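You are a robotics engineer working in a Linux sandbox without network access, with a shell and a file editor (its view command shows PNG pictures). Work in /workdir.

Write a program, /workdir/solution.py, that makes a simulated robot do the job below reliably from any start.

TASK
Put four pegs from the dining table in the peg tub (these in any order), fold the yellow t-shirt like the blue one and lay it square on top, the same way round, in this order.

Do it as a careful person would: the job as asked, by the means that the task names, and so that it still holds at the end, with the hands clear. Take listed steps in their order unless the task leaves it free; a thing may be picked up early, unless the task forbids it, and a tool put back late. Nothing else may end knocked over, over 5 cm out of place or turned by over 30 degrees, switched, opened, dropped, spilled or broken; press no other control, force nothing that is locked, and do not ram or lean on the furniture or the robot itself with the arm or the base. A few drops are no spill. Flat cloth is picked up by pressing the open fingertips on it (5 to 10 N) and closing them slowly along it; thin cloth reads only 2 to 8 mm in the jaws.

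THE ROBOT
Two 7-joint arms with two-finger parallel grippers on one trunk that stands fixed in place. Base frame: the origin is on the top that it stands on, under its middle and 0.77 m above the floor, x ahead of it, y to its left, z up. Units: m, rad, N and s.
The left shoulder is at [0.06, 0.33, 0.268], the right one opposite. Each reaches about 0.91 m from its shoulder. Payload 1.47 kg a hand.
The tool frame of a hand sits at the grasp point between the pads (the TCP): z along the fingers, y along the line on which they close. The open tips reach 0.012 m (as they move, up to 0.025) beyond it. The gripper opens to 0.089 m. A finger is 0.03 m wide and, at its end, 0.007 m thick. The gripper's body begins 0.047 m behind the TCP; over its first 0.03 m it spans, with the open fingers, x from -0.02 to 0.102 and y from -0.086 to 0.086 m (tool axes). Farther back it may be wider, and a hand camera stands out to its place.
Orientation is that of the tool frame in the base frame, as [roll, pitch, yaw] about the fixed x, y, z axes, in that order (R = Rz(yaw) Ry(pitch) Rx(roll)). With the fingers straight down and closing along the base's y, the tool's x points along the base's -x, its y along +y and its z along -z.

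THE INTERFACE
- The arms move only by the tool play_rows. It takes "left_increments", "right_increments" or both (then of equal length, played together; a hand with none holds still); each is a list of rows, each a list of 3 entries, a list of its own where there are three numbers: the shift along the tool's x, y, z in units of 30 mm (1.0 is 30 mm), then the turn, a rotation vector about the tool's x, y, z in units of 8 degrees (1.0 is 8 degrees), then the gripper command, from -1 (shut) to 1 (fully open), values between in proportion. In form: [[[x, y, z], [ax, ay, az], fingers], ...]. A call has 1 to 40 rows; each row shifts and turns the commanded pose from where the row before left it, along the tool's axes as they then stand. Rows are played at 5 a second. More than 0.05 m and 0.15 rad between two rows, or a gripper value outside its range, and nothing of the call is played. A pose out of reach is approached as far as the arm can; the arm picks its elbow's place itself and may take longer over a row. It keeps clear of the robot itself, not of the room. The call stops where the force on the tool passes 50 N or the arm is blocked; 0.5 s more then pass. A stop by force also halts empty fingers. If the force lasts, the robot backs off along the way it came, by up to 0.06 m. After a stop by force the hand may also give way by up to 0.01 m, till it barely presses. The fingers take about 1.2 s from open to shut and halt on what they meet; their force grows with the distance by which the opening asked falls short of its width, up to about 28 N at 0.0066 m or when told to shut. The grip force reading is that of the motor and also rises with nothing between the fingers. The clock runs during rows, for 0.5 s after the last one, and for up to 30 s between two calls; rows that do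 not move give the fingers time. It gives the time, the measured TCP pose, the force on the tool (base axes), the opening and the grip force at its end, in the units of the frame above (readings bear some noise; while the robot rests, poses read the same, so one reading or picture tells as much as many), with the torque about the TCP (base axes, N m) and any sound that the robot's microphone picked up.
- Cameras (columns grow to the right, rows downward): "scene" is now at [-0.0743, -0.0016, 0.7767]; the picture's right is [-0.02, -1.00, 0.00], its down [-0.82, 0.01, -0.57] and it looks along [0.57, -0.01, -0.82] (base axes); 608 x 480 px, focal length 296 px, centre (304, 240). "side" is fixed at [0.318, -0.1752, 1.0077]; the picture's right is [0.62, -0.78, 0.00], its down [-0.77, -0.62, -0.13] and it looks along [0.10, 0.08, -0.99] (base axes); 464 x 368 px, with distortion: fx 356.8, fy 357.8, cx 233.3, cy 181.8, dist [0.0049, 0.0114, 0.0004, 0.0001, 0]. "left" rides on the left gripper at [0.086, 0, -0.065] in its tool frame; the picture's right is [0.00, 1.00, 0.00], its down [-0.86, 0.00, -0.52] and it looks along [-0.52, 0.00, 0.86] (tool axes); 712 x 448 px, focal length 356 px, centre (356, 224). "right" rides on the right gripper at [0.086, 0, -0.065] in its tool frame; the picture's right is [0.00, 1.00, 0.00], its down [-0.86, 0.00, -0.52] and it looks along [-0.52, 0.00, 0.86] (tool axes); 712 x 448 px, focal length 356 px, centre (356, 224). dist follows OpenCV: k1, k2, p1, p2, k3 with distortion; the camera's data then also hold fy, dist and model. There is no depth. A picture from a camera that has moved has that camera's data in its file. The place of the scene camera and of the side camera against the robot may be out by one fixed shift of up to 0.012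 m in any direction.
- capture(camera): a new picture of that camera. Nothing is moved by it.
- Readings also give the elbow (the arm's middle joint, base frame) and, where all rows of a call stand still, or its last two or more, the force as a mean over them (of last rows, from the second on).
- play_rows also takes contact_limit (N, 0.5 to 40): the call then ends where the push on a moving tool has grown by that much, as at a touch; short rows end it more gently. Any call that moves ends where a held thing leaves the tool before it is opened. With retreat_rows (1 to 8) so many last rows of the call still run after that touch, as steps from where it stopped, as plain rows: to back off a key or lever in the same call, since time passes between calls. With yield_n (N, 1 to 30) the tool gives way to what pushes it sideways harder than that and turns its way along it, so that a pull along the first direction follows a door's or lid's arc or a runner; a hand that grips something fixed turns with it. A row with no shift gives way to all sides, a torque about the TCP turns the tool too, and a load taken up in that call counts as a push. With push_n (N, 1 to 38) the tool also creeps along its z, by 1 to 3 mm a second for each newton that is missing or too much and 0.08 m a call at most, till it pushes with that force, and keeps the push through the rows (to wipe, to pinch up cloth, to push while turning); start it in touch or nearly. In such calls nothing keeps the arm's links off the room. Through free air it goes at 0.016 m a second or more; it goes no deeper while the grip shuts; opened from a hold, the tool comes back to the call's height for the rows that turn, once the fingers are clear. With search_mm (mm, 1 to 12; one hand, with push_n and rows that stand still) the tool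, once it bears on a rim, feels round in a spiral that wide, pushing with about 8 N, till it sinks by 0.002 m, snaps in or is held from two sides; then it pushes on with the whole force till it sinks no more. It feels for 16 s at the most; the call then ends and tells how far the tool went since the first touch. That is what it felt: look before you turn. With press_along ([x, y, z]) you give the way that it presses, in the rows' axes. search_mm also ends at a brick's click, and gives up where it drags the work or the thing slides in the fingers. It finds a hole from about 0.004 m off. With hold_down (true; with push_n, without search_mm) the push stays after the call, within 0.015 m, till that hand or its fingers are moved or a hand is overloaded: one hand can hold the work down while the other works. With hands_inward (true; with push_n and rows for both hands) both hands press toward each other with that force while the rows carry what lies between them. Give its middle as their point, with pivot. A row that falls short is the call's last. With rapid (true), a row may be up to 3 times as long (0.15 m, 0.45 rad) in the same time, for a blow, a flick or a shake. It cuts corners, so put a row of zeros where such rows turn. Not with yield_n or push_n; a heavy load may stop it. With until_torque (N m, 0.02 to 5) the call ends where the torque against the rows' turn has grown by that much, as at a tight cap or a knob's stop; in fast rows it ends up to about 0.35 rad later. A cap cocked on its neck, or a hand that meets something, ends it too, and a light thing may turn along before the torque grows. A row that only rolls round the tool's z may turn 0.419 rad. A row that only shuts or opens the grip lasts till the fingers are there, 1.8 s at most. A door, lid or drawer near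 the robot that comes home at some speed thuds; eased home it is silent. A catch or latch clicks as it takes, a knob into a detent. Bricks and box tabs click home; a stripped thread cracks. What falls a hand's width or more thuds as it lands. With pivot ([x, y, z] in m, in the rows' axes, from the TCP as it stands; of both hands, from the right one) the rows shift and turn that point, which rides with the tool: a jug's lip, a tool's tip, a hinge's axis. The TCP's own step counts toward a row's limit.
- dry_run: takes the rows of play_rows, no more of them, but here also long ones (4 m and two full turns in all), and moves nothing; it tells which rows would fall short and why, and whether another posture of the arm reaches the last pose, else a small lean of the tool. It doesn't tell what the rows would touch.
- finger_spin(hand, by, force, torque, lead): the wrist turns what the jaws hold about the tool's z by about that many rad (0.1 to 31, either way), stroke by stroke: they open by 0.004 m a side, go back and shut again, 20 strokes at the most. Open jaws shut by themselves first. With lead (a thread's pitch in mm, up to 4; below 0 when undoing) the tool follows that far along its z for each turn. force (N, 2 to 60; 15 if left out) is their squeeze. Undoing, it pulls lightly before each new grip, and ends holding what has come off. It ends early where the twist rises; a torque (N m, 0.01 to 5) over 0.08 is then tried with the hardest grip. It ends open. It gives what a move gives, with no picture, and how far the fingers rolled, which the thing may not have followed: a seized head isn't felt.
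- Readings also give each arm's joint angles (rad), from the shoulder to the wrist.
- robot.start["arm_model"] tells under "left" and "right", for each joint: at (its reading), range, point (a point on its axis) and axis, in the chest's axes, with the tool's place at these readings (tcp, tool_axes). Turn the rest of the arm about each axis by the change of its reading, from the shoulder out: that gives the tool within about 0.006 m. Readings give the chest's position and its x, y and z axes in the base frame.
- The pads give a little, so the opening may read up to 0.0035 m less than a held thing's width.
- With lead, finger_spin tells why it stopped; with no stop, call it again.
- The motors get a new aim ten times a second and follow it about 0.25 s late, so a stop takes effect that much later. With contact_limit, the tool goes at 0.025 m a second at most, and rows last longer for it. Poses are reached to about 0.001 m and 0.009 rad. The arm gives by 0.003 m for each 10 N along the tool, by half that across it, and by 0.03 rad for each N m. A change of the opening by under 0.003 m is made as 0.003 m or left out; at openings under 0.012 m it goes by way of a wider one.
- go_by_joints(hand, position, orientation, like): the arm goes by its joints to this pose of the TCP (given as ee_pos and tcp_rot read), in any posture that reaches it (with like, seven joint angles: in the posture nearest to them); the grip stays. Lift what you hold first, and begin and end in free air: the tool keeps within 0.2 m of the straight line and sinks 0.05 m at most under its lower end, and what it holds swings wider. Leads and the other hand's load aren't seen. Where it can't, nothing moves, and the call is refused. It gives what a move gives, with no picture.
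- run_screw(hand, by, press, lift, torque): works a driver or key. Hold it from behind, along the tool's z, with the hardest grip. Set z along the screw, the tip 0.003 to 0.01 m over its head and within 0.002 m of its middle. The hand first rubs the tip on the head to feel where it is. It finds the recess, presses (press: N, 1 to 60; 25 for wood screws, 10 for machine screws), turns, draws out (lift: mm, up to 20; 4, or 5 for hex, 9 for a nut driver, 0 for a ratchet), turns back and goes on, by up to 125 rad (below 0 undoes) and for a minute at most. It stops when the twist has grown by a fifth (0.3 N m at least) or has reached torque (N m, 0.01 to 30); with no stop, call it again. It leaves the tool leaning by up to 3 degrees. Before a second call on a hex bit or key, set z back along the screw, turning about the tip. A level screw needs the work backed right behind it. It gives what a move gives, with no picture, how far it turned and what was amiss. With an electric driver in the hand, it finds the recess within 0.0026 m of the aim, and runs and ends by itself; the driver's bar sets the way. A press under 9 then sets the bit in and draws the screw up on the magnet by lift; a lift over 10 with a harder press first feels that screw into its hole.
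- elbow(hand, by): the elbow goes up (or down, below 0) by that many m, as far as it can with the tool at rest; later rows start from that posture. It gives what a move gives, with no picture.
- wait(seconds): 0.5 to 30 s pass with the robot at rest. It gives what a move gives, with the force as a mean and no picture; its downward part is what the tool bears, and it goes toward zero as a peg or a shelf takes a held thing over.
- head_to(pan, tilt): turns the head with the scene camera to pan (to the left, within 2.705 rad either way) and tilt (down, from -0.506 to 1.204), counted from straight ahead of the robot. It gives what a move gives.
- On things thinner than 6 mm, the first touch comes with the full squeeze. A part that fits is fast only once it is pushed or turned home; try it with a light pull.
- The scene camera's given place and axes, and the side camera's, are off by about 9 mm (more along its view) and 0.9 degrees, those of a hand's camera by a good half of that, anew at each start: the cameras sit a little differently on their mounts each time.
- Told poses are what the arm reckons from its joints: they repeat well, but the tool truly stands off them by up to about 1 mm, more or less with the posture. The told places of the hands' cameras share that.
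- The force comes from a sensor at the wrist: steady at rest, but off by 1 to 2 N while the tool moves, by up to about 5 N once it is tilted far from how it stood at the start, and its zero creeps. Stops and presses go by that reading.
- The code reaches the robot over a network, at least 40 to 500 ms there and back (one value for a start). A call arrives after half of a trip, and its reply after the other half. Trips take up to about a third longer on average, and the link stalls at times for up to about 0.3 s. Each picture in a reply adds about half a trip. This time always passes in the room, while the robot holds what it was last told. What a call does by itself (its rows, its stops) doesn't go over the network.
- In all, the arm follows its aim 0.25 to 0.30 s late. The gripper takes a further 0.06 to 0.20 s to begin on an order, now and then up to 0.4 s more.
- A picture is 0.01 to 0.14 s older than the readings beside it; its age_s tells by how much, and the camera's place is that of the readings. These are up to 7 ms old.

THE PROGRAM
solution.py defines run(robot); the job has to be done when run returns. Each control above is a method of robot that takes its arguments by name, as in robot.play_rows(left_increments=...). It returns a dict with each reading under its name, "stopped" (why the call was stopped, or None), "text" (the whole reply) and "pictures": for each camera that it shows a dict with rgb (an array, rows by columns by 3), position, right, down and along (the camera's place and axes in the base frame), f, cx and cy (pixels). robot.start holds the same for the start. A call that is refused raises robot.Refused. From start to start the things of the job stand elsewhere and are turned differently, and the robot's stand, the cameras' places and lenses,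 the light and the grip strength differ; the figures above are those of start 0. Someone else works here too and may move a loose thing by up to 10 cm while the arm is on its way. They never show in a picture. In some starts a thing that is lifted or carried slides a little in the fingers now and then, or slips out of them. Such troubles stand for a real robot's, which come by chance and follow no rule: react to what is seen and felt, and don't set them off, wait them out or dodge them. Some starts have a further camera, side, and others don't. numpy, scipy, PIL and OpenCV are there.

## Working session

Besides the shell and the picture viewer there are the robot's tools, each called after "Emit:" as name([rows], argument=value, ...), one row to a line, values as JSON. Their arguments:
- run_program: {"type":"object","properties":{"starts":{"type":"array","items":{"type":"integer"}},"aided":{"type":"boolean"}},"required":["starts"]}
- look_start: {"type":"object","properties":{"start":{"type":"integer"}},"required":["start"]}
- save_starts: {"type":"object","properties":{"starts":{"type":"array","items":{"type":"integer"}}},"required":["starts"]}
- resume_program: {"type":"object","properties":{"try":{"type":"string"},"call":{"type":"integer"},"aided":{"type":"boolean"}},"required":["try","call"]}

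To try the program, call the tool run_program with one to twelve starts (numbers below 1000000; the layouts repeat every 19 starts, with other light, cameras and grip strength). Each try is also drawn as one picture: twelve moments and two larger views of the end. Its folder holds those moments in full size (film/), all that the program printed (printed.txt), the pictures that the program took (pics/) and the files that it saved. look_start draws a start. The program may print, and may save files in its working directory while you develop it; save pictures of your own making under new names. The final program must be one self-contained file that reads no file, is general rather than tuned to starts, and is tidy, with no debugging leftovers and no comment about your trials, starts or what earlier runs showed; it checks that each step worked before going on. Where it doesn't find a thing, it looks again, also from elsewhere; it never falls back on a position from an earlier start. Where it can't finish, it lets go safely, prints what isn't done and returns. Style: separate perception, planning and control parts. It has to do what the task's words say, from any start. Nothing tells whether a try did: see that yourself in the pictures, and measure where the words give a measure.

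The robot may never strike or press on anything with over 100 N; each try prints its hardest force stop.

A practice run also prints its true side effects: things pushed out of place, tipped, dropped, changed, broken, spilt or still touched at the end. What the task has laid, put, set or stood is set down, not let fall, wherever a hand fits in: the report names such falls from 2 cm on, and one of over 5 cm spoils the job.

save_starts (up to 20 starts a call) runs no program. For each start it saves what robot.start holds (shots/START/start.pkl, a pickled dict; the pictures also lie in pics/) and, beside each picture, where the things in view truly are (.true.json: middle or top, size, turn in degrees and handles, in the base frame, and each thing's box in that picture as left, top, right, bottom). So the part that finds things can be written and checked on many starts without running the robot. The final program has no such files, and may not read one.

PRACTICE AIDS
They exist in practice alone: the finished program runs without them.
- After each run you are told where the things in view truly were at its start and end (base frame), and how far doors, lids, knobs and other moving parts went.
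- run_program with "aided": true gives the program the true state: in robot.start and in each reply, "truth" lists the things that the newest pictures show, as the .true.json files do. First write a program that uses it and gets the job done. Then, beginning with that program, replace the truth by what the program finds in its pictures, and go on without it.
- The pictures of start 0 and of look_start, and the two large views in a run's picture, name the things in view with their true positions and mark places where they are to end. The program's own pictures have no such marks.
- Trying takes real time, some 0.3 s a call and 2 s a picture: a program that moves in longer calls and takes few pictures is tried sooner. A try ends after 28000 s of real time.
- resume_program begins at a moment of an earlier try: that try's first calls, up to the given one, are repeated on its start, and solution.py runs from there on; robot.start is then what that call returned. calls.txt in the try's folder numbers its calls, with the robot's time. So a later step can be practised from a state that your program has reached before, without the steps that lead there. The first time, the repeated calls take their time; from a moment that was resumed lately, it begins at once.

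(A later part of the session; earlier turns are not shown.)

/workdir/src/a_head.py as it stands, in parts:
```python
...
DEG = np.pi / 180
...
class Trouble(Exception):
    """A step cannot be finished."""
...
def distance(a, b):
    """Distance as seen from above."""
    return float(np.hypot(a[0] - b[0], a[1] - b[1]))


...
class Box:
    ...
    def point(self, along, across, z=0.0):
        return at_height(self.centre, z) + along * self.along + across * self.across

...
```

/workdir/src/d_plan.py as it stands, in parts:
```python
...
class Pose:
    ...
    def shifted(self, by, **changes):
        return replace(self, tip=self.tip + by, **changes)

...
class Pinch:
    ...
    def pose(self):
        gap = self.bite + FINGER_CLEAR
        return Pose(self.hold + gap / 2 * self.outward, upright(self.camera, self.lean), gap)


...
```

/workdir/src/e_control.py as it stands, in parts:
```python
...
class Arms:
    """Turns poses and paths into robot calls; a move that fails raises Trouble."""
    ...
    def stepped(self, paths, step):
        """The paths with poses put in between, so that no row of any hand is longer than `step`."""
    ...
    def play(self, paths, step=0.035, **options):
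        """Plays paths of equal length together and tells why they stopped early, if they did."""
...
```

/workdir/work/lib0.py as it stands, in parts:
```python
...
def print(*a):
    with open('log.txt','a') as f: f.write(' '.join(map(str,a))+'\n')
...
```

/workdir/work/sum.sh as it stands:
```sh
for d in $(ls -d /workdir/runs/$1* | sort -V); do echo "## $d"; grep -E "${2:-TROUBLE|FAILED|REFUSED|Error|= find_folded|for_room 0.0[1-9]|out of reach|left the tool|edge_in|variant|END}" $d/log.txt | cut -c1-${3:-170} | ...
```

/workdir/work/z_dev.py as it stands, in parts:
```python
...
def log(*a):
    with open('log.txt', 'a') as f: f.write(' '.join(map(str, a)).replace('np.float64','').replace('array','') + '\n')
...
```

Emit:
run_program(starts=[777518,319961,925549,448328,861636,923198,813798,661894,38011,581697,312014,810005])

```text
start 777518: the program ran to its end; ended at 399 s after 213 calls; force stops 0; side effects: none; picture: runs/025_start777518/film.png
truly, at the start (base frame, m): peg middle [0.68, -0.358, 0.008], turned 27.0 degrees; line tub top [0.328, -0.211, 0.004], turned 96.0 degrees; peg middle [0.564, -0.305, 0.008], turned -77.0 degrees; peg middle [0.684, -0.211, 0.008], turned -173.0 degrees; peg middle [0.371, -0.33, 0.008], turned 70.0 degrees; yellow t-shirt middle [0.507, 0.03, 0.002], its own corners (two of the hem, then the upper outer ends) [[0.276, -0.137, 0.002], [0.276, 0.196, 0.002], [0.622, 0.282, 0.003], [0.622, -0.222, 0.003]], the middle of its top edge [0.71, 0.03, 0.002], 100% lying open; peg tub middle [0.328, -0.211, 0.028], turned 96.0 degrees
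truly, at the end (base frame, m): peg middle [0.351, -0.209, 0.012], turned 95.0 degrees; line tub top [0.329, -0.211, 0.004], turned 96.0 degrees; peg middle [0.311, -0.212, 0.012], turned -83.0 degrees; peg middle [0.329, -0.19, 0.028], turned 8.0 degrees; peg middle [0.331, -0.228, 0.028], turned 7.0 degrees; yellow t-shirt middle [0.391, 0.338, 0.053], its own corners (two of the hem, then the upper outer ends) [[0.494, 0.363, 0.047], [0.486, 0.299, 0.049], [0.408, 0.386, 0.062], [0.398, 0.376, 0.05]], the middle of its top edge [0.501, 0.342, 0.044], 28% lying open; folded blue t-shirt middle [0.401, 0.335, 0.031], turned -89.0 degrees; folded green t-shirt middle [0.406, 0.341, 0.01], turned -92.0 degrees; peg tub middle [0.329, -0.211, 0.028], turned 96.0 degrees

start 319961: the program ran to its end; ended at 399 s after 219 calls; force stops 0; side effects: none; picture: runs/025_start319961/film.png
truly, at the start (base frame, m): peg middle [0.57, -0.306, 0.008], turned -50.0 degrees; line tub top [0.227, -0.268, 0.004], turned 90.0 degrees; peg middle [0.396, -0.295, 0.008], turned 107.0 degrees; peg middle [0.132, -0.168, 0.008], turned 155.0 degrees; peg middle [0.471, -0.308, 0.008], turned -154.0 degrees; yellow t-shirt middle [0.407, -0.02, 0.002], its own corners (two of the hem, then the upper outer ends) [[0.176, -0.187, 0.002], [0.176, 0.146, 0.002], [0.522, 0.232, 0.003], [0.522, -0.272, 0.003]], the middle of its top edge [0.61, -0.02, 0.002], 100% lying open; peg tub middle [0.227, -0.268, 0.028], turned 90.0 degrees; folded blue t-shirt middle [0.293, 0.286, 0.031], turned -87.0 degrees
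truly, at the end (base frame, m): peg middle [0.257, -0.27, 0.012], turned 85.0 degrees; line tub top [0.229, -0.269, 0.004], turned 90.0 degrees; peg middle [0.212, -0.269, 0.012], turned -88.0 degrees; peg middle [0.231, -0.251, 0.028], turned -179.0 degrees; peg middle [0.229, -0.288, 0.028], turned -2.0 degrees; yellow t-shirt middle [0.281, 0.287, 0.053], its own corners (two of the hem, then the upper outer ends) [[0.387, 0.324, 0.047], [0.387, 0.269, 0.055], [0.3, 0.334, 0.059], [0.282, 0.324, 0.051]], the middle of its top edge [0.386, 0.28, 0.053], 27% lying open; folded blue t-shirt middle [0.293, 0.286, 0.031], turned -87.0 degrees; folded green t-shirt middle [0.298, 0.292, 0.01], turned -90.0 degrees; peg tub middle [0.229, -0.269, 0.028], turned 90.0 degrees

start 925549: the program ran to its end; ended at 356 s after 203 calls; force stops 0; side effects: none; picture: runs/025_start925549/film.png
truly, at the start (base frame, m): peg middle [0.414, -0.317, 0.008], turned 94.0 degrees; line tub top [0.336, -0.207, 0.004], turned 91.0 degrees; peg middle [0.63, -0.247, 0.008], turned 48.0 degrees; peg middle [0.632, -0.332, 0.008], turned 89.0 degrees; peg middle [0.456, -0.287, 0.008], turned -97.0 degrees; yellow t-shirt middle [0.457, 0.03, 0.002], its own corners (two of the hem, then the upper outer ends) [[0.226, -0.136, 0.002], [0.225, 0.197, 0.002], [0.572, 0.283, 0.003], [0.572, -0.222, 0.003]], the middle of its top edge [0.66, 0.03, 0.002], 100% lying open; peg tub middle [0.336, -0.207, 0.028], turned 91.0 degrees; folded blue t-shirt middle [0.345, 0.319, 0.031], turned -89.0 degrees; folded green t-shirt middle [0.35, 0.325, 0.01], turned -91.0 degrees
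truly, at the end (base frame, m): peg middle [0.358, -0.205, 0.012], turned -88.0 degrees; line tub top [0.336, -0.207, 0.004], turned 91.0 degrees; peg middle [0.319, -0.208, 0.012], turned -89.0 degrees; peg middle [0.337, -0.185, 0.028], turned 2.0 degrees; peg middle [0.337, -0.223, 0.028], turned 1.0 degrees; yellow t-shirt middle [0.331, 0.32, 0.052], its own corners (two of the hem, then the upper outer ends) [[0.431, 0.356, 0.053], [0.43, 0.298, 0.051], [0.345, 0.364, 0.054], [0.354, 0.291, 0.05]], the middle of its top edge [0.445, 0.322, 0.049], 28% lying open; folded blue t-shirt middle [0.345, 0.319, 0.031], turned -89.0 degrees; folded green t-shirt middle [0.35, 0.325, 0.01], turned -91.0 degrees; peg tub middle [0.336, -0.207, 0.028], turned 91.0 degrees

start 448328: the program ran to its end; ended at 405 s after 213 calls; force stops 0; side effects: none; picture: runs/025_start448328/film.png
truly, at the start (base frame, m): peg middle [0.128, -0.001, 0.008], turned 15.0 degrees; line tub top [0.223, -0.213, 0.004], turned 85.0 degrees; peg middle [0.455, -0.348, 0.008], turned -87.0 degrees; peg middle [0.599, -0.307, 0.008], turned 111.0 degrees; peg middle [0.35, -0.318, 0.008], turned 70.0 degrees; yellow t-shirt middle [0.457, 0.03, 0.002], its own corners (two of the hem, then the upper outer ends) [[0.226, -0.136, 0.002], [0.225, 0.197, 0.002], [0.572, 0.283, 0.003], [0.572, -0.222, 0.003]], the middle of its top edge [0.66, 0.03, 0.002], 100% lying open; peg tub middle [0.223, -0.213, 0.028], turned 85.0 degrees
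truly, at the end (base frame, m): peg middle [0.246, -0.214, 0.012], turned 84.0 degrees; line tub top [0.224, -0.213, 0.004], turned 84.0 degrees; peg middle [0.203, -0.214, 0.012], turned 84.0 degrees; peg middle [0.226, -0.191, 0.028], turned -3.0 degrees; peg middle [0.222, -0.229, 0.028], turned 171.0 degrees; yellow t-shirt middle [0.336, 0.345, 0.053], its own corners (two of the hem, then the upper outer ends) [[0.432, 0.379, 0.048], [0.435, 0.324, 0.047], [0.355, 0.39, 0.054], [0.363, 0.363, 0.048]], the middle of its top edge [0.441, 0.355, 0.043], 26% lying open; folded blue t-shirt middle [0.351, 0.343, 0.031], turned -87.0 degrees; folded green t-shirt middle [0.356, 0.35, 0.01], turned -89.0 degrees; peg tub middle [0.224, -0.213, 0.028], turned 84.0 degrees

start 861636: the program ran to its end; ended at 416 s after 213 calls; force stops 0; side effects: none; picture: runs/025_start861636/film.png
truly, at the start (base frame, m): peg middle [0.565, -0.303, 0.008], turned -3.0 degrees; line tub top [0.266, -0.263, 0.004], turned 91.0 degrees; peg middle [0.649, -0.225, 0.008], turned 76.0 degrees; peg middle [0.488, -0.381, 0.008], turned 154.0 degrees; peg middle [0.39, -0.282, 0.008], turned 46.0 degrees; yellow t-shirt middle [0.457, -0.02, 0.002], its own corners (two of the hem, then the upper outer ends) [[0.226, -0.187, 0.002], [0.226, 0.146, 0.002], [0.572, 0.232, 0.003], [0.572, -0.272, 0.003]], the middle of its top edge [0.66, -0.02, 0.002], 100% lying open; folded blue t-shirt middle [0.343, 0.275, 0.031], turned -89.0 degrees; folded green t-shirt middle [0.348, 0.282, 0.01], turned -91.0 degrees; peg tub middle [0.266, -0.263, 0.028], turned 91.0 degrees
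truly, at the end (base frame, m): peg middle [0.293, -0.263, 0.012], turned 89.0 degrees; line tub top [0.268, -0.264, 0.004], turned 91.0 degrees; peg middle [0.25, -0.266, 0.012], turned 90.0 degrees; peg middle [0.269, -0.243, 0.028], turned 179.0 degrees; peg middle [0.269, -0.281, 0.028], turned 1.0 degrees; yellow t-shirt middle [0.333, 0.278, 0.052], its own corners (two of the hem, then the upper outer ends) [[0.439, 0.308, 0.051], [0.439, 0.241, 0.051], [0.346, 0.326, 0.061], [0.341, 0.318, 0.05]], the middle of its top edge [0.443, 0.282, 0.048], 27% lying open; folded blue t-shirt middle [0.344, 0.275, 0.031], turned -89.0 degrees; folded green t-shirt middle [0.348, 0.282, 0.01], turned -91.0 degrees; peg tub middle [0.268, -0.264, 0.028], turned 91.0 degrees

start 923198: the program ran to its end; ended at 373 s after 205 calls; force stops 0; side effects: none; picture: runs/025_start923198/film.png
truly, at the start (base frame, m): peg middle [0.663, -0.365, 0.008], turned -154.0 degrees; line tub top [0.419, -0.264, 0.004], turned 95.0 degrees; peg middle [0.462, -0.404, 0.008], turned 94.0 degrees; peg middle [0.577, -0.382, 0.008], turned -44.0 degrees; peg middle [0.224, -0.116, 0.008], turned -85.0 degrees; yellow t-shirt middle [0.507, -0.02, 0.002], its own corners (two of the hem, then the upper outer ends) [[0.276, -0.186, 0.002], [0.275, 0.147, 0.002], [0.622, 0.233, 0.003], [0.622, -0.272, 0.003]], the middle of its top edge [0.71, -0.02, 0.002], 100% lying open; peg tub middle [0.419, -0.264, 0.028], turned 95.0 degrees; folded blue t-shirt middle [0.41, 0.281, 0.031], turned -88.0 degrees; folded green t-shirt middle [0.416, 0.287, 0.01], turned -90.0 degrees
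truly, at the end (base frame, m): peg middle [0.441, -0.265, 0.012], turned -83.0 degrees; line tub top [0.419, -0.264, 0.004], turned 95.0 degrees; peg middle [0.404, -0.267, 0.012], turned 96.0 degrees; peg middle [0.419, -0.244, 0.028], turned -177.0 degrees; peg middle [0.421, -0.282, 0.028], turned -176.0 degrees; yellow t-shirt middle [0.399, 0.283, 0.053], its own corners (two of the hem, then the upper outer ends) [[0.491, 0.331, 0.054], [0.497, 0.248, 0.05], [0.419, 0.333, 0.055], [0.413, 0.285, 0.046]], the middle of its top edge [0.51, 0.292, 0.043], 28% lying open; folded blue t-shirt middle [0.411, 0.281, 0.031], turned -88.0 degrees; folded green t-shirt middle [0.416, 0.287, 0.01], turned -90.0 degrees; peg tub middle [0.419, -0.264, 0.028], turned 95.0 degrees

start 813798: the program ran to its end; ended at 416 s after 213 calls; force stops 0; side effects: none; picture: runs/025_start813798/film.png
truly, at the start (base frame, m): peg middle [0.337, -0.357, 0.008], turned 90.0 degrees; line tub top [0.305, -0.203, 0.004], turned 92.0 degrees; peg middle [0.431, -0.265, 0.008], turned 107.0 degrees; peg middle [0.159, -0.089, 0.008], turned 63.0 degrees; peg middle [0.626, -0.257, 0.008], turned -109.0 degrees; yellow t-shirt middle [0.457, 0.03, 0.002], its own corners (two of the hem, then the upper outer ends) [[0.226, -0.137, 0.002], [0.226, 0.196, 0.002], [0.572, 0.282, 0.003], [0.572, -0.222, 0.003]], the middle of its top edge [0.66, 0.03, 0.002], 100% lying open; peg tub middle [0.305, -0.203, 0.028], turned 92.0 degrees; folded blue t-shirt middle [0.357, 0.336, 0.031], turned -87.0 degrees; folded green t-shirt middle [0.362, 0.342, 0.01], turned -90.0 degrees
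truly, at the end (base frame, m): peg middle [0.327, -0.205, 0.012], turned -86.0 degrees; line tub top [0.306, -0.204, 0.004], turned 92.0 degrees; peg middle [0.29, -0.205, 0.012], turned -87.0 degrees; peg middle [0.305, -0.184, 0.028], turned -179.0 degrees; peg middle [0.304, -0.222, 0.028], turned 2.0 degrees; yellow t-shirt middle [0.356, 0.342, 0.053], its own corners (two of the hem, then the upper outer ends) [[0.465, 0.368, 0.048], [0.457, 0.305, 0.052], [0.379, 0.389, 0.058], [0.349, 0.38, 0.05]], the middle of its top edge [0.464, 0.354, 0.051], 27% lying open; folded blue t-shirt middle [0.358, 0.336, 0.031], turned -87.0 degrees; folded green t-shirt middle [0.362, 0.342, 0.01], turned -90.0 degrees; peg tub middle [0.306, -0.204, 0.028], turned 92.0 degrees

start 661894: the program ran to its end; ended at 406 s after 203 calls; force stops 0; side effects: none; picture: runs/025_start661894/film.png
truly, at the start (base frame, m): peg middle [0.471, -0.251, 0.008], turned -44.0 degrees; line tub top [0.338, -0.214, 0.004], turned 100.0 degrees; peg middle [0.43, -0.352, 0.008], turned 97.0 degrees; peg middle [0.509, -0.364, 0.008], turned -84.0 degrees; peg middle [0.361, -0.344, 0.008], turned 85.0 degrees; yellow t-shirt middle [0.457, 0.03, 0.002], its own corners (two of the hem, then the upper outer ends) [[0.226, -0.137, 0.002], [0.226, 0.196, 0.002], [0.572, 0.282, 0.003], [0.572, -0.222, 0.003]], the middle of its top edge [0.66, 0.03, 0.002], 100% lying open; peg tub middle [0.338, -0.214, 0.028], turned 100.0 degrees
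truly, at the end (base frame, m): peg middle [0.361, -0.209, 0.012], turned 98.0 degrees; line tub top [0.339, -0.214, 0.004], turned 100.0 degrees; peg middle [0.321, -0.217, 0.012], turned -81.0 degrees; peg middle [0.338, -0.194, 0.028], turned 12.0 degrees; peg middle [0.342, -0.232, 0.028], turned 10.0 degrees; yellow t-shirt middle [0.358, 0.352, 0.054], its own corners (two of the hem, then the upper outer ends) [[0.464, 0.393, 0.051], [0.458, 0.329, 0.051], [0.378, 0.385, 0.057], [0.331, 0.383, 0.055]], the middle of its top edge [0.468, 0.347, 0.045], 27% lying open; folded blue t-shirt middle [0.368, 0.345, 0.031], turned -86.0 degrees; folded green t-shirt middle [0.373, 0.352, 0.01], turned -89.0 degrees; peg tub middle [0.339, -0.214, 0.028], turned 100.0 degrees

start 38011: the program ran to its end; ended at 394 s after 203 calls; force stops 0; side effects: none; picture: runs/025_start38011/film.png
truly, at the start (base frame, m): peg middle [0.34, -0.361, 0.008], turned 81.0 degrees; line tub top [0.369, -0.206, 0.004], turned 89.0 degrees; peg middle [0.616, -0.24, 0.008], turned -162.0 degrees; peg middle [0.386, -0.319, 0.008], turned 89.0 degrees; peg middle [0.509, -0.279, 0.008], turned -164.0 degrees; yellow t-shirt middle [0.457, 0.03, 0.002], its own corners (two of the hem, then the upper outer ends) [[0.226, -0.136, 0.002], [0.225, 0.197, 0.002], [0.572, 0.283, 0.003], [0.572, -0.222, 0.003]], the middle of its top edge [0.66, 0.03, 0.002], 100% lying open; peg tub middle [0.369, -0.206, 0.028], turned 89.0 degrees; folded blue t-shirt middle [0.345, 0.346, 0.031], turned -88.0 degrees; folded green t-shirt middle [0.351, 0.352, 0.01], turned -90.0 degrees
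truly, at the end (base frame, m): peg middle [0.392, -0.205, 0.012], turned 87.0 degrees; line tub top [0.37, -0.205, 0.004], turned 89.0 degrees; peg middle [0.353, -0.207, 0.012], turned -91.0 degrees; peg middle [0.371, -0.184, 0.028], turned 0.0 degrees; peg middle [0.369, -0.222, 0.028], turned 178.0 degrees; yellow t-shirt middle [0.336, 0.35, 0.053], its own corners (two of the hem, then the upper outer ends) [[0.443, 0.391, 0.05], [0.439, 0.327, 0.051], [0.356, 0.409, 0.056], [0.325, 0.383, 0.053]], the middle of its top edge [0.442, 0.35, 0.049], 27% lying open; folded blue t-shirt middle [0.346, 0.346, 0.031], turned -88.0 degrees; folded green t-shirt middle [0.351, 0.352, 0.01], turned -90.0 degrees; peg tub middle [0.37, -0.205, 0.028], turned 89.0 degrees

start 581697: the program ran to its end; ended at 399 s after 203 calls; force stops 0; side effects: none; picture: runs/025_start581697/film.png
truly, at the start (base frame, m): peg middle [0.329, -0.363, 0.008], turned 82.0 degrees; line tub top [0.317, -0.219, 0.004], turned 95.0 degrees; peg middle [0.559, -0.317, 0.008], turned 135.0 degrees; peg middle [0.647, -0.243, 0.008], turned 178.0 degrees; peg middle [0.478, -0.266, 0.008], turned -65.0 degrees; yellow t-shirt middle [0.457, 0.03, 0.002], its own corners (two of the hem, then the upper outer ends) [[0.226, -0.137, 0.002], [0.226, 0.196, 0.002], [0.572, 0.282, 0.003], [0.572, -0.222, 0.003]], the middle of its top edge [0.66, 0.03, 0.002], 100% lying open; peg tub middle [0.317, -0.219, 0.028], turned 95.0 degrees
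truly, at the end (base frame, m): peg middle [0.337, -0.219, 0.012], turned 94.0 degrees; line tub top [0.317, -0.22, 0.004], turned 96.0 degrees; peg middle [0.299, -0.223, 0.012], turned -85.0 degrees; peg middle [0.315, -0.2, 0.028], turned -176.0 degrees; peg middle [0.317, -0.238, 0.028], turned 6.0 degrees; yellow t-shirt middle [0.332, 0.34, 0.053], its own corners (two of the hem, then the upper outer ends) [[0.437, 0.382, 0.047], [0.434, 0.31, 0.049], [0.348, 0.388, 0.063], [0.318, 0.396, 0.05]], the middle of its top edge [0.441, 0.354, 0.043], 28% lying open; folded blue t-shirt middle [0.346, 0.337, 0.031], turned -90.0 degrees; folded green t-shirt middle [0.351, 0.343, 0.01], turned -92.0 degrees; peg tub middle [0.317, -0.22, 0.028], turned 96.0 degrees

start 312014: the program ran to its end; ended at 390 s after 203 calls; force stops 0; side effects: none; picture: runs/025_start312014/film.png
truly, at the start (base frame, m): peg middle [0.537, -0.248, 0.008], turned -93.0 degrees; line tub top [0.402, -0.213, 0.004], turned 99.0 degrees; peg middle [0.487, -0.35, 0.008], turned 61.0 degrees; peg middle [0.691, -0.375, 0.008], turned -19.0 degrees; peg middle [0.272, -0.227, 0.008], turned 45.0 degrees; yellow t-shirt middle [0.507, 0.03, 0.002], its own corners (two of the hem, then the upper outer ends) [[0.276, -0.137, 0.002], [0.276, 0.196, 0.002], [0.622, 0.282, 0.003], [0.622, -0.222, 0.003]], the middle of its top edge [0.71, 0.03, 0.002], 100% lying open; peg tub middle [0.402, -0.213, 0.028], turned 99.0 degrees; folded blue t-shirt middle [0.393, 0.325, 0.031], turned -89.0 degrees; folded green t-shirt middle [0.398, 0.332, 0.01], turned -91.0 degrees
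truly, at the end (base frame, m): peg middle [0.422, -0.211, 0.012], turned 97.0 degrees; line tub top [0.402, -0.213, 0.004], turned 99.0 degrees; peg middle [0.384, -0.216, 0.012], turned 98.0 degrees; peg middle [0.4, -0.193, 0.028], turned -173.0 degrees; peg middle [0.403, -0.231, 0.028], turned 9.0 degrees; yellow t-shirt middle [0.381, 0.324, 0.053], its own corners (two of the hem, then the upper outer ends) [[0.479, 0.359, 0.051], [0.479, 0.302, 0.051], [0.398, 0.368, 0.062], [0.376, 0.372, 0.05]], the middle of its top edge [0.491, 0.328, 0.046], 27% lying open; folded blue t-shirt middle [0.393, 0.325, 0.031], turned -89.0 degrees; folded green t-shirt middle [0.398, 0.332, 0.01], turned -91.0 degrees; peg tub middle [0.402, -0.213, 0.028], turned 99.0 degrees

start 810005: the program ran to its end; ended at 400 s after 204 calls; force stops 0; side effects: none; picture: runs/025_start810005/film.png
truly, at the start (base frame, m): peg middle [0.387, -0.34, 0.008], turned 91.0 degrees; line tub top [0.58, -0.319, 0.004], turned -79.0 degrees; peg middle [0.312, -0.24, 0.008], turned 99.0 degrees; peg middle [0.43, -0.212, 0.008], turned 99.0 degrees; peg middle [0.442, -0.358, 0.008], turned 79.0 degrees; yellow t-shirt middle [0.457, 0.03, 0.002], its own corners (two of the hem, then the upper outer ends) [[0.226, -0.137, 0.002], [0.226, 0.196, 0.002], [0.572, 0.282, 0.003], [0.572, -0.222, 0.003]], the middle of its top edge [0.66, 0.03, 0.002], 100% lying open; peg tub middle [0.58, -0.319, 0.028], turned -79.0 degrees
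truly, at the end (base frame, m): peg middle [0.601, -0.315, 0.012], turned 99.0 degrees; line tub top [0.58, -0.319, 0.004], turned -79.0 degrees; peg middle [0.563, -0.322, 0.012], turned -80.0 degrees; peg middle [0.579, -0.297, 0.028], turned 11.0 degrees; peg middle [0.584, -0.337, 0.028], turned 11.0 degrees; yellow t-shirt middle [0.358, 0.353, 0.053], its own corners (two of the hem, then the upper outer ends) [[0.465, 0.394, 0.051], [0.462, 0.328, 0.052], [0.371, 0.39, 0.054], [0.364, 0.368, 0.046]], the middle of its top edge [0.466, 0.352, 0.049], 28% lying open; folded blue t-shirt middle [0.369, 0.354, 0.031], turned -90.0 degrees; folded green t-shirt middle [0.374, 0.36, 0.01], turned -92.0 degrees; peg tub middle [0.58, -0.319, 0.028], turned -79.0 degrees
```

```bash
cd /workdir; cp solution.py work/dev_025.py; cp -r src work/src_v2; bash work/sum.sh 025 "TROUBLE|FAILED|REFUSED|Error|out of reach|left the tool|edge_in"; for d in runs/025*; do echo $d $(grep "= find_pile" $d/log.txt | tail -1 | cut -c15-) $(grep -A1 "= find_folded" $d/log.txt | tail -2 | tr '\n' ' ' | sed 's/profile.*out/out/' | cut -c20-); done; RES=0.0008 H=0.14 W=0.125 COLS=6 python3 work/tops.py 025 -1
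```

```text
## /workdir/runs/025_start38011
## /workdir/runs/025_start312014
## /workdir/runs/025_start319961
## /workdir/runs/025_start448328
## /workdir/runs/025_start581697
## /workdir/runs/025_start661894
## /workdir/runs/025_start777518
## /workdir/runs/025_start810005
#178 go_by_joints REFUSED it found no way there; nothing moved
## /workdir/runs/025_start813798
## /workdir/runs/025_start861636
## /workdir/runs/025_start923198
## /workdir/runs/025_start925549
runs/025_start312014 Box(0.3920,0.3251 a1.8 L0.2207 W0.1782 H0.039) rtBox(0.3913,0.3226 a3.1 L0.2226 W0.1820 H0.000) out 0.003
runs/025_start319961 Box(0.2909,0.2870 a4.1 L0.2195 W0.1775 H0.039) rtBox(0.2887,0.2866 a1.5 L0.2249 W0.1856 H0.000) out 0.002
runs/025_start38011 Box(0.3446,0.3471 a3.5 L0.2203 W0.1779 H0.039) rtBox(0.3473,0.3504 a2.7 L0.2283 W0.1838 H0.000) out 0.002
runs/025_start448328 Box(0.3472,0.3432 a4.1 L0.2216 W0.1786 H0.035) rtBox(0.3437,0.3442 a5.2 L0.2214 W0.1844 H0.000) out 0.002
runs/025_start581697 Box(0.3431,0.3363 a1.0 L0.2214 W0.1788 H0.037) rtBox(0.3420,0.3355 a3.8 L0.2241 W0.1907 H0.000) out 0.003
runs/025_start661894 Box(0.3671,0.3456 a4.4 L0.2202 W0.1784 H0.039) rtBox(0.3691,0.3521 a-1.4 L0.2242 W0.1837 H0.000) out 0.003
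runs/025_start777518 Box(0.3985,0.3345 a1.2 L0.2202 W0.1783 H0.037) rtBox(0.4002,0.3354 a1.6 L0.2245 W0.1878 H0.000) out 0.002
runs/025_start810005 Box(0.3671,0.3538 a0.4 L0.2206 W0.1784 H0.039) rtBox(0.3689,0.3521 a1.4 L0.2246 W0.1925 H0.000) out 0.003
runs/025_start813798 Box(0.3552,0.3358 a3.2 L0.2182 W0.1765 H0.037) rtBox(0.3648,0.3404 a0.8 L0.2278 W0.1871 H0.000) out 0.002
runs/025_start861636 Box(0.3414,0.2771 a2.0 L0.2204 W0.1778 H0.039) rtBox(0.3425,0.2783 a3.3 L0.2280 W0.1880 H0.000) out 0.002
runs/025_start923198 Box(0.4080,0.2810 a2.6 L0.2211 W0.1793 H0.039) rtBox(0.4081,0.2820 a4.2 L0.2281 W0.1864 H0.000) out 0.004
runs/025_start925549 Box(0.3419,0.3193 a2.0 L0.2204 W0.1778 H0.037) rtBox(0.3409,0.3208 a2.6 L0.2255 W0.1858 H0.000) out 0.002
```

View /workdir/work/m1.png

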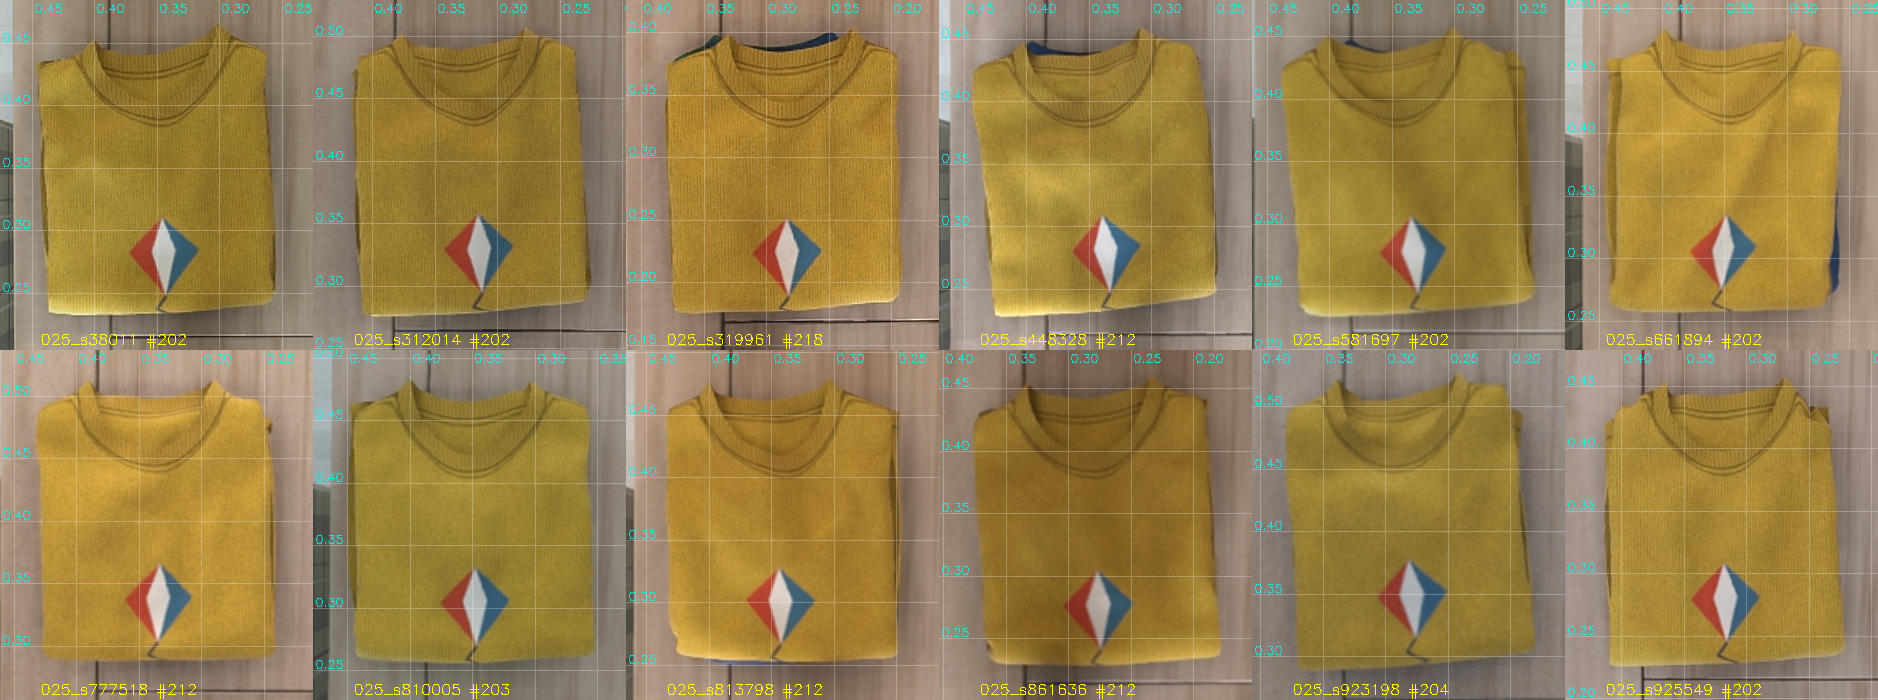

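```bash
cd /workdir; ls shots/0 shots/0/pics; python3 - <<'E'
import json,glob
for s in range(19):
    t=json.load(open(glob.glob(f'shots/{s}/pics/*scene.true.json')[0]))
    t=t if isinstance(t,list) else list(t.values())[0]
    print(s,[ (x.get('centre') or x.get('middle')) for x in t if x['name']=='peg tub'])
E
```

```text
shots/0:
pics
start.pkl

shots/0/pics:
000_left.json
000_left.png
000_left.true.json
000_right.json
000_right.png
000_right.true.json
000_scene.json
000_scene.png
000_scene.true.json
000_side.json
000_side.png
000_side.true.jsonTraceback (most recent call last):
  File "<stdin>", line 5, in <module>
TypeError: 'float' object is not iterable
```

```bash
cd /workdir; head -c 700 shots/0/pics/000_scene.true.json; echo; ls shots | tr '\n' ' '
```

```text
{"time_s": 0.0, "things": [{"name": "peg", "centre": [0.68, -0.358, 0.008], "size": [0.072, 0.02, 0.016], "yaw": 27.0, "tilt": 0, "foot_top_z": [0.0, 0.016], "box": [391, 176, 408, 193]}, {"name": "line tub", "top": [0.329, -0.211, 0.004], "size": [0.104, 0.124], "yaw": 96.0}, {"name": "peg", "centre": [0.564, -0.305, 0.008], "size": [0.072, 0.02, 0.016], "yaw": -77.0, "tilt": 0, "foot_top_z": [0.0, 0.016], "box": [379, 204, 401, 214]}, {"name": "peg", "centre": [0.684, -0.21, 0.008], "size": [0.072, 0.02, 0.016], "yaw": -173.0, "tilt": 0, "foot_top_z": [0.0, 0.016], "box": [353, 176, 363, 193]}, {"name": "peg", "centre": [0.371, -0.33, 0.008], "size": [0.072, 0.02, 0.016], "yaw": 70.0, "til
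0 1 10 11 12 13 14 15 16 17 18 2 3 4 5 6 7 8 9 
```

```bash
cd /workdir; cat > work/mkfault.py <<'E'
import json,sys
tubs={}
for s in range(19):
    for cam in ('scene','side','right'):
        try: t=json.load(open(f'shots/{s}/pics/000_{cam}.true.json'))['things']
        except Exception: continue
        c=[x['centre'][:2] for x in t if x['name']=='peg tub']
        if c: tubs[s]=c[0]; break
faults=eval(open(sys.argv[1]).read())
open('work/x_fault.py','w').write(f'''
import sys as _sys
_TUBS={tubs!r}
_FAULTS={faults!r}
_F={{}}; _CARRIES=[0]; _PEGS=[0]
_run0=run
def run(robot):
    tub=[x for x in robot.start['truth'] if x['name']=='peg tub']
    c=tub[0]['centre'] if tub else [x for x in robot.capture(camera='scene')['truth'] if x['name']=='peg tub'][0]['centre']
    lay=min(_TUBS,key=lambda k: distance(_TUBS[k],c)); _F.update(_FAULTS.get(lay,{{}})); log('variant',lay,_F)
    _run0(robot)
_follow=Arms.follow
def _slip(self,hand,paths,share,step):
    paths=self.stepped(paths,step); k=int(share*len(paths[hand]))
    self.play({{h:p[:k] for h,p in paths.items()}},step*1.01)
    here=self.pose(hand); self.play({{hand:[replace(here,gap=0.04)]*6}}); self.play({{hand:[here.shifted(0.04*Z,gap=0.04),here.shifted(0.04*Z,gap=0.0)]+[here.shifted(0.04*Z,gap=0.0)]*3}})
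    log('   !! INJECTED slip',hand); raise Trouble('held thing left the tool')
def follow(self,paths,step=0.035,**o):
    who=_sys._getframe(1).f_code.co_name
    if who=='carry':
        _CARRIES[0]+=1
        if _F.get('slip',(None,))[0]==_CARRIES[0]: _slip(self,_F['slip'][1],paths,_F['slip'][2],step)
    if who=='hover_over_tub':
        _PEGS[0]+=1
        if _F.get('peg',(None,))[0]==_PEGS[0]: _slip(self,'right',paths,_F['peg'][1],step)
    return _follow(self,paths,step,**o)
Arms.follow=follow
_hang=hang_and_lay
def hang_and_lay(packet,base,length,pile):
    if 'off' in _F:
        a,b,t=_F.pop('off'); pile=replace(pile,centre=pile.point(a,b),angle=pile.angle+t*DEG)
    return _hang(packet,base,length,pile)
''')
print(len(tubs))
E
cat > work/faults.py <<'E'
{0:dict(slip=(1,'left',0.3)),1:dict(slip=(1,'right',0.6)),2:dict(slip=(2,'right',0.6)),3:dict(slip=(2,'left',0.3)),
 4:dict(slip=(3,'left',0.4)),5:dict(slip=(3,'right',0.75)),6:dict(slip=(4,'left',0.12)),7:dict(slip=(4,'right',0.45)),
 8:dict(peg=(1,0.5),off=(0,-0.03,0)),9:dict(peg=(3,0.8),off=(-0.03,0,0)),10:dict(peg=(4,0.3),off=(0.0,0.0,14)),11:dict(off=(0.03,0.0,0))}
E
python3 work/mkfault.py work/faults.py; python3 work/build.py extra=work/x_fault.py
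```

```text
19
1381 lines
```

Emit:
run_program(starts=[8], aided=true)

```text
start 8: the program ran to its end; ended at 568 s after 270 calls; force stops 0; side effects: none; picture: runs/026_start8/film.png
truly, at the start (base frame, m): peg middle [0.66, -0.261, 0.008], turned 103.0 degrees; line tub top [0.318, -0.213, 0.004], turned 84.0 degrees; peg middle [0.125, -0.063, 0.008], turned 18.0 degrees; peg middle [0.543, -0.343, 0.008], turned 112.0 degrees; peg middle [0.635, -0.338, 0.008], turned 14.0 degrees; yellow t-shirt middle [0.457, 0.03, 0.002], its own corners (two of the hem, then the upper outer ends) [[0.226, -0.137, 0.002], [0.226, 0.196, 0.002], [0.572, 0.282, 0.003], [0.572, -0.222, 0.003]], the middle of its top edge [0.66, 0.03, 0.002], 100% lying open; peg tub middle [0.318, -0.213, 0.028], turned 84.0 degrees; folded blue t-shirt middle [0.356, 0.342, 0.031], turned -90.0 degrees; folded green t-shirt middle [0.361, 0.348, 0.01], turned -92.0 degrees
truly, at the end (base frame, m): peg middle [0.34, -0.214, 0.012], turned -94.0 degrees; line tub top [0.318, -0.213, 0.004], turned 84.0 degrees; peg middle [0.3, -0.212, 0.012], turned 85.0 degrees; peg middle [0.322, -0.193, 0.028], turned 173.0 degrees; peg middle [0.316, -0.231, 0.028], turned -4.0 degrees; yellow t-shirt middle [0.343, 0.339, 0.054], its own corners (two of the hem, then the upper outer ends) [[0.442, 0.373, 0.048], [0.445, 0.308, 0.05], [0.363, 0.396, 0.061], [0.343, 0.372, 0.051]], the middle of its top edge [0.453, 0.339, 0.043], 26% lying open; folded blue t-shirt middle [0.357, 0.342, 0.031], turned -90.0 degrees; folded green t-shirt middle [0.362, 0.348, 0.01], turned -92.0 degrees; peg tub middle [0.318, -0.213, 0.028], turned 84.0 degrees
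```

```bash
cd /workdir; bash work/sum.sh 026 "variant|INJECT|TROUBLE|FAILED|REFUSED|Error|out of reach|left the tool|edge_in|loose_pegs|= find_folded|= find_pile" 200; grep -A14 INJECT runs/026_start8/log.txt | cut -c1-150; RES=0.0007 H=0.14 W=0.125 python3 work/tops.py 026 -4:
```

```text
## /workdir/runs/026_start8
variant 8 {'peg': (1, 0.5), 'off': (0, -0.03, 0)}
  = find_pile Box(0.3543,0.3418 a1.2 L0.2203 W0.1771 H0.041)
  = loose_pegs [Box(0.5445,-0.3431 a112.3 L0.0730 W0.0200 H0.016), Box(0.6363,-0.3382 a-167.0 L0.0733 W0.0200 H0.016), Box(0.6615,-0.2620 a104.5 L0.0706 W0.0200 H0.016), Box(0.1252,-0.0634 a-165.7 L0.
   !! INJECTED slip right
  TROUBLE in hover_over_tub held thing left the tool
  = loose_pegs [Box(0.4258,-0.2641 a-143.3 L0.0724 W0.0200 H0.016), Box(0.6362,-0.3383 a-167.4 L0.0727 W0.0200 H0.016), Box(0.6615,-0.2616 a104.2 L0.0709 W0.0200 H0.016), Box(0.1255,-0.0639 a-165.5 L0
  = loose_pegs []
  = find_folded ShirtBox(0.4425,0.0473 a0.4 L0.4481 W0.1822 H0.000)
  = find_folded ShirtBox(0.3752,0.0423 a-178.5 L0.2133 W0.1824 H0.000)
  = find_folded ShirtBox(0.3745,0.0423 a-178.4 L0.2140 W0.1824 H0.000)
  = find_folded ShirtBox(0.4280,0.0436 a-2.7 L0.2184 W0.1826 H0.000)
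  = find_folded ShirtBox(0.4280,0.0436 a-2.7 L0.2185 W0.1825 H0.000)
  = find_pile Box(0.3542,0.3416 a1.2 L0.2205 W0.1777 H0.041)
  = find_folded ShirtBox(0.3536,0.3083 a3.1 L0.2223 W0.1790 H0.000)
  = find_folded ShirtBox(0.3512,0.3387 a2.2 L0.2206 W0.1817 H0.000)
   !! INJECTED slip right
  TROUBLE in hover_over_tub held thing left the tool
#38 let_go<until_done<put_pegs_away t=80 w=68 r[ 0.439 -0.278  0.154] F[-1. -0.  0.] g0.0248/0.1 J3,7=0.1,-0.0
#39 rise<let_go<until_done t=81 w=69 r[ 0.438 -0.278  0.165] F[0. 0. 0.] g0.0248/0.1 J3,7=0.1,-0.0
#40 travel<look_from<sweep t=83 w=70 r[ 0.439 -0.278  0.152] F[ 0. -0.  0.] g0.0888/0.1 J3,7=0.1,-0.0
#41 travel<look_from<sweep t=84 w=71 r[ 0.44 -0.22  0.36] F[-0. -0.  0.] g0.0888/0.0 J3,7=-0.0,0.5
#42 capture right picture<look_from<sweep
  = find_tub Box(0.3188,-0.2137 a-5.7 L0.1300 W0.1100 H0.055)
  = find_pegs [Box(0.4258,-0.2641 a-143.3 L0.0724 W0.0200 H0.016), Box(0.6362,-0.3383 a-167.4 L0.0727 W0.0200 H0.016), Box(0.6615,-0.2616 a104.2 L0.07
#43 travel<look_from<sweep t=87 w=74 r[ 0.364 -0.2    0.355] F[-0.  0.  0.] g0.0888/0.1 J3,7=0.0,0.4
#44 capture right picture<look_from<sweep
  = find_tub Box(0.3174,-0.2133 a-5.6 L0.1300 W0.1100 H0.055)
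  = find_pegs [Box(0.1255,-0.0639 a-165.5 L0.0766 W0.0200 H0.016), Box(0.4234,-0.2648 a-141.5 L0.0677 W0.0200 H0.016)]
  = loose_pegs [Box(0.4258,-0.2641 a-143.3 L0.0724 W0.0200 H0.016), Box(0.6362,-0.3383 a-167.4 L0.0727 W0.0200 H0.016), Box(0.6615,-0.2616 a104.2 L0.0
#45 travel<hover_over_peg<pick_peg t=90 w=76 r[ 0.364 -0.2    0.367] F[-0. -0.  0.] g0.0396/0.0 J3,7=0.0,0.4
```

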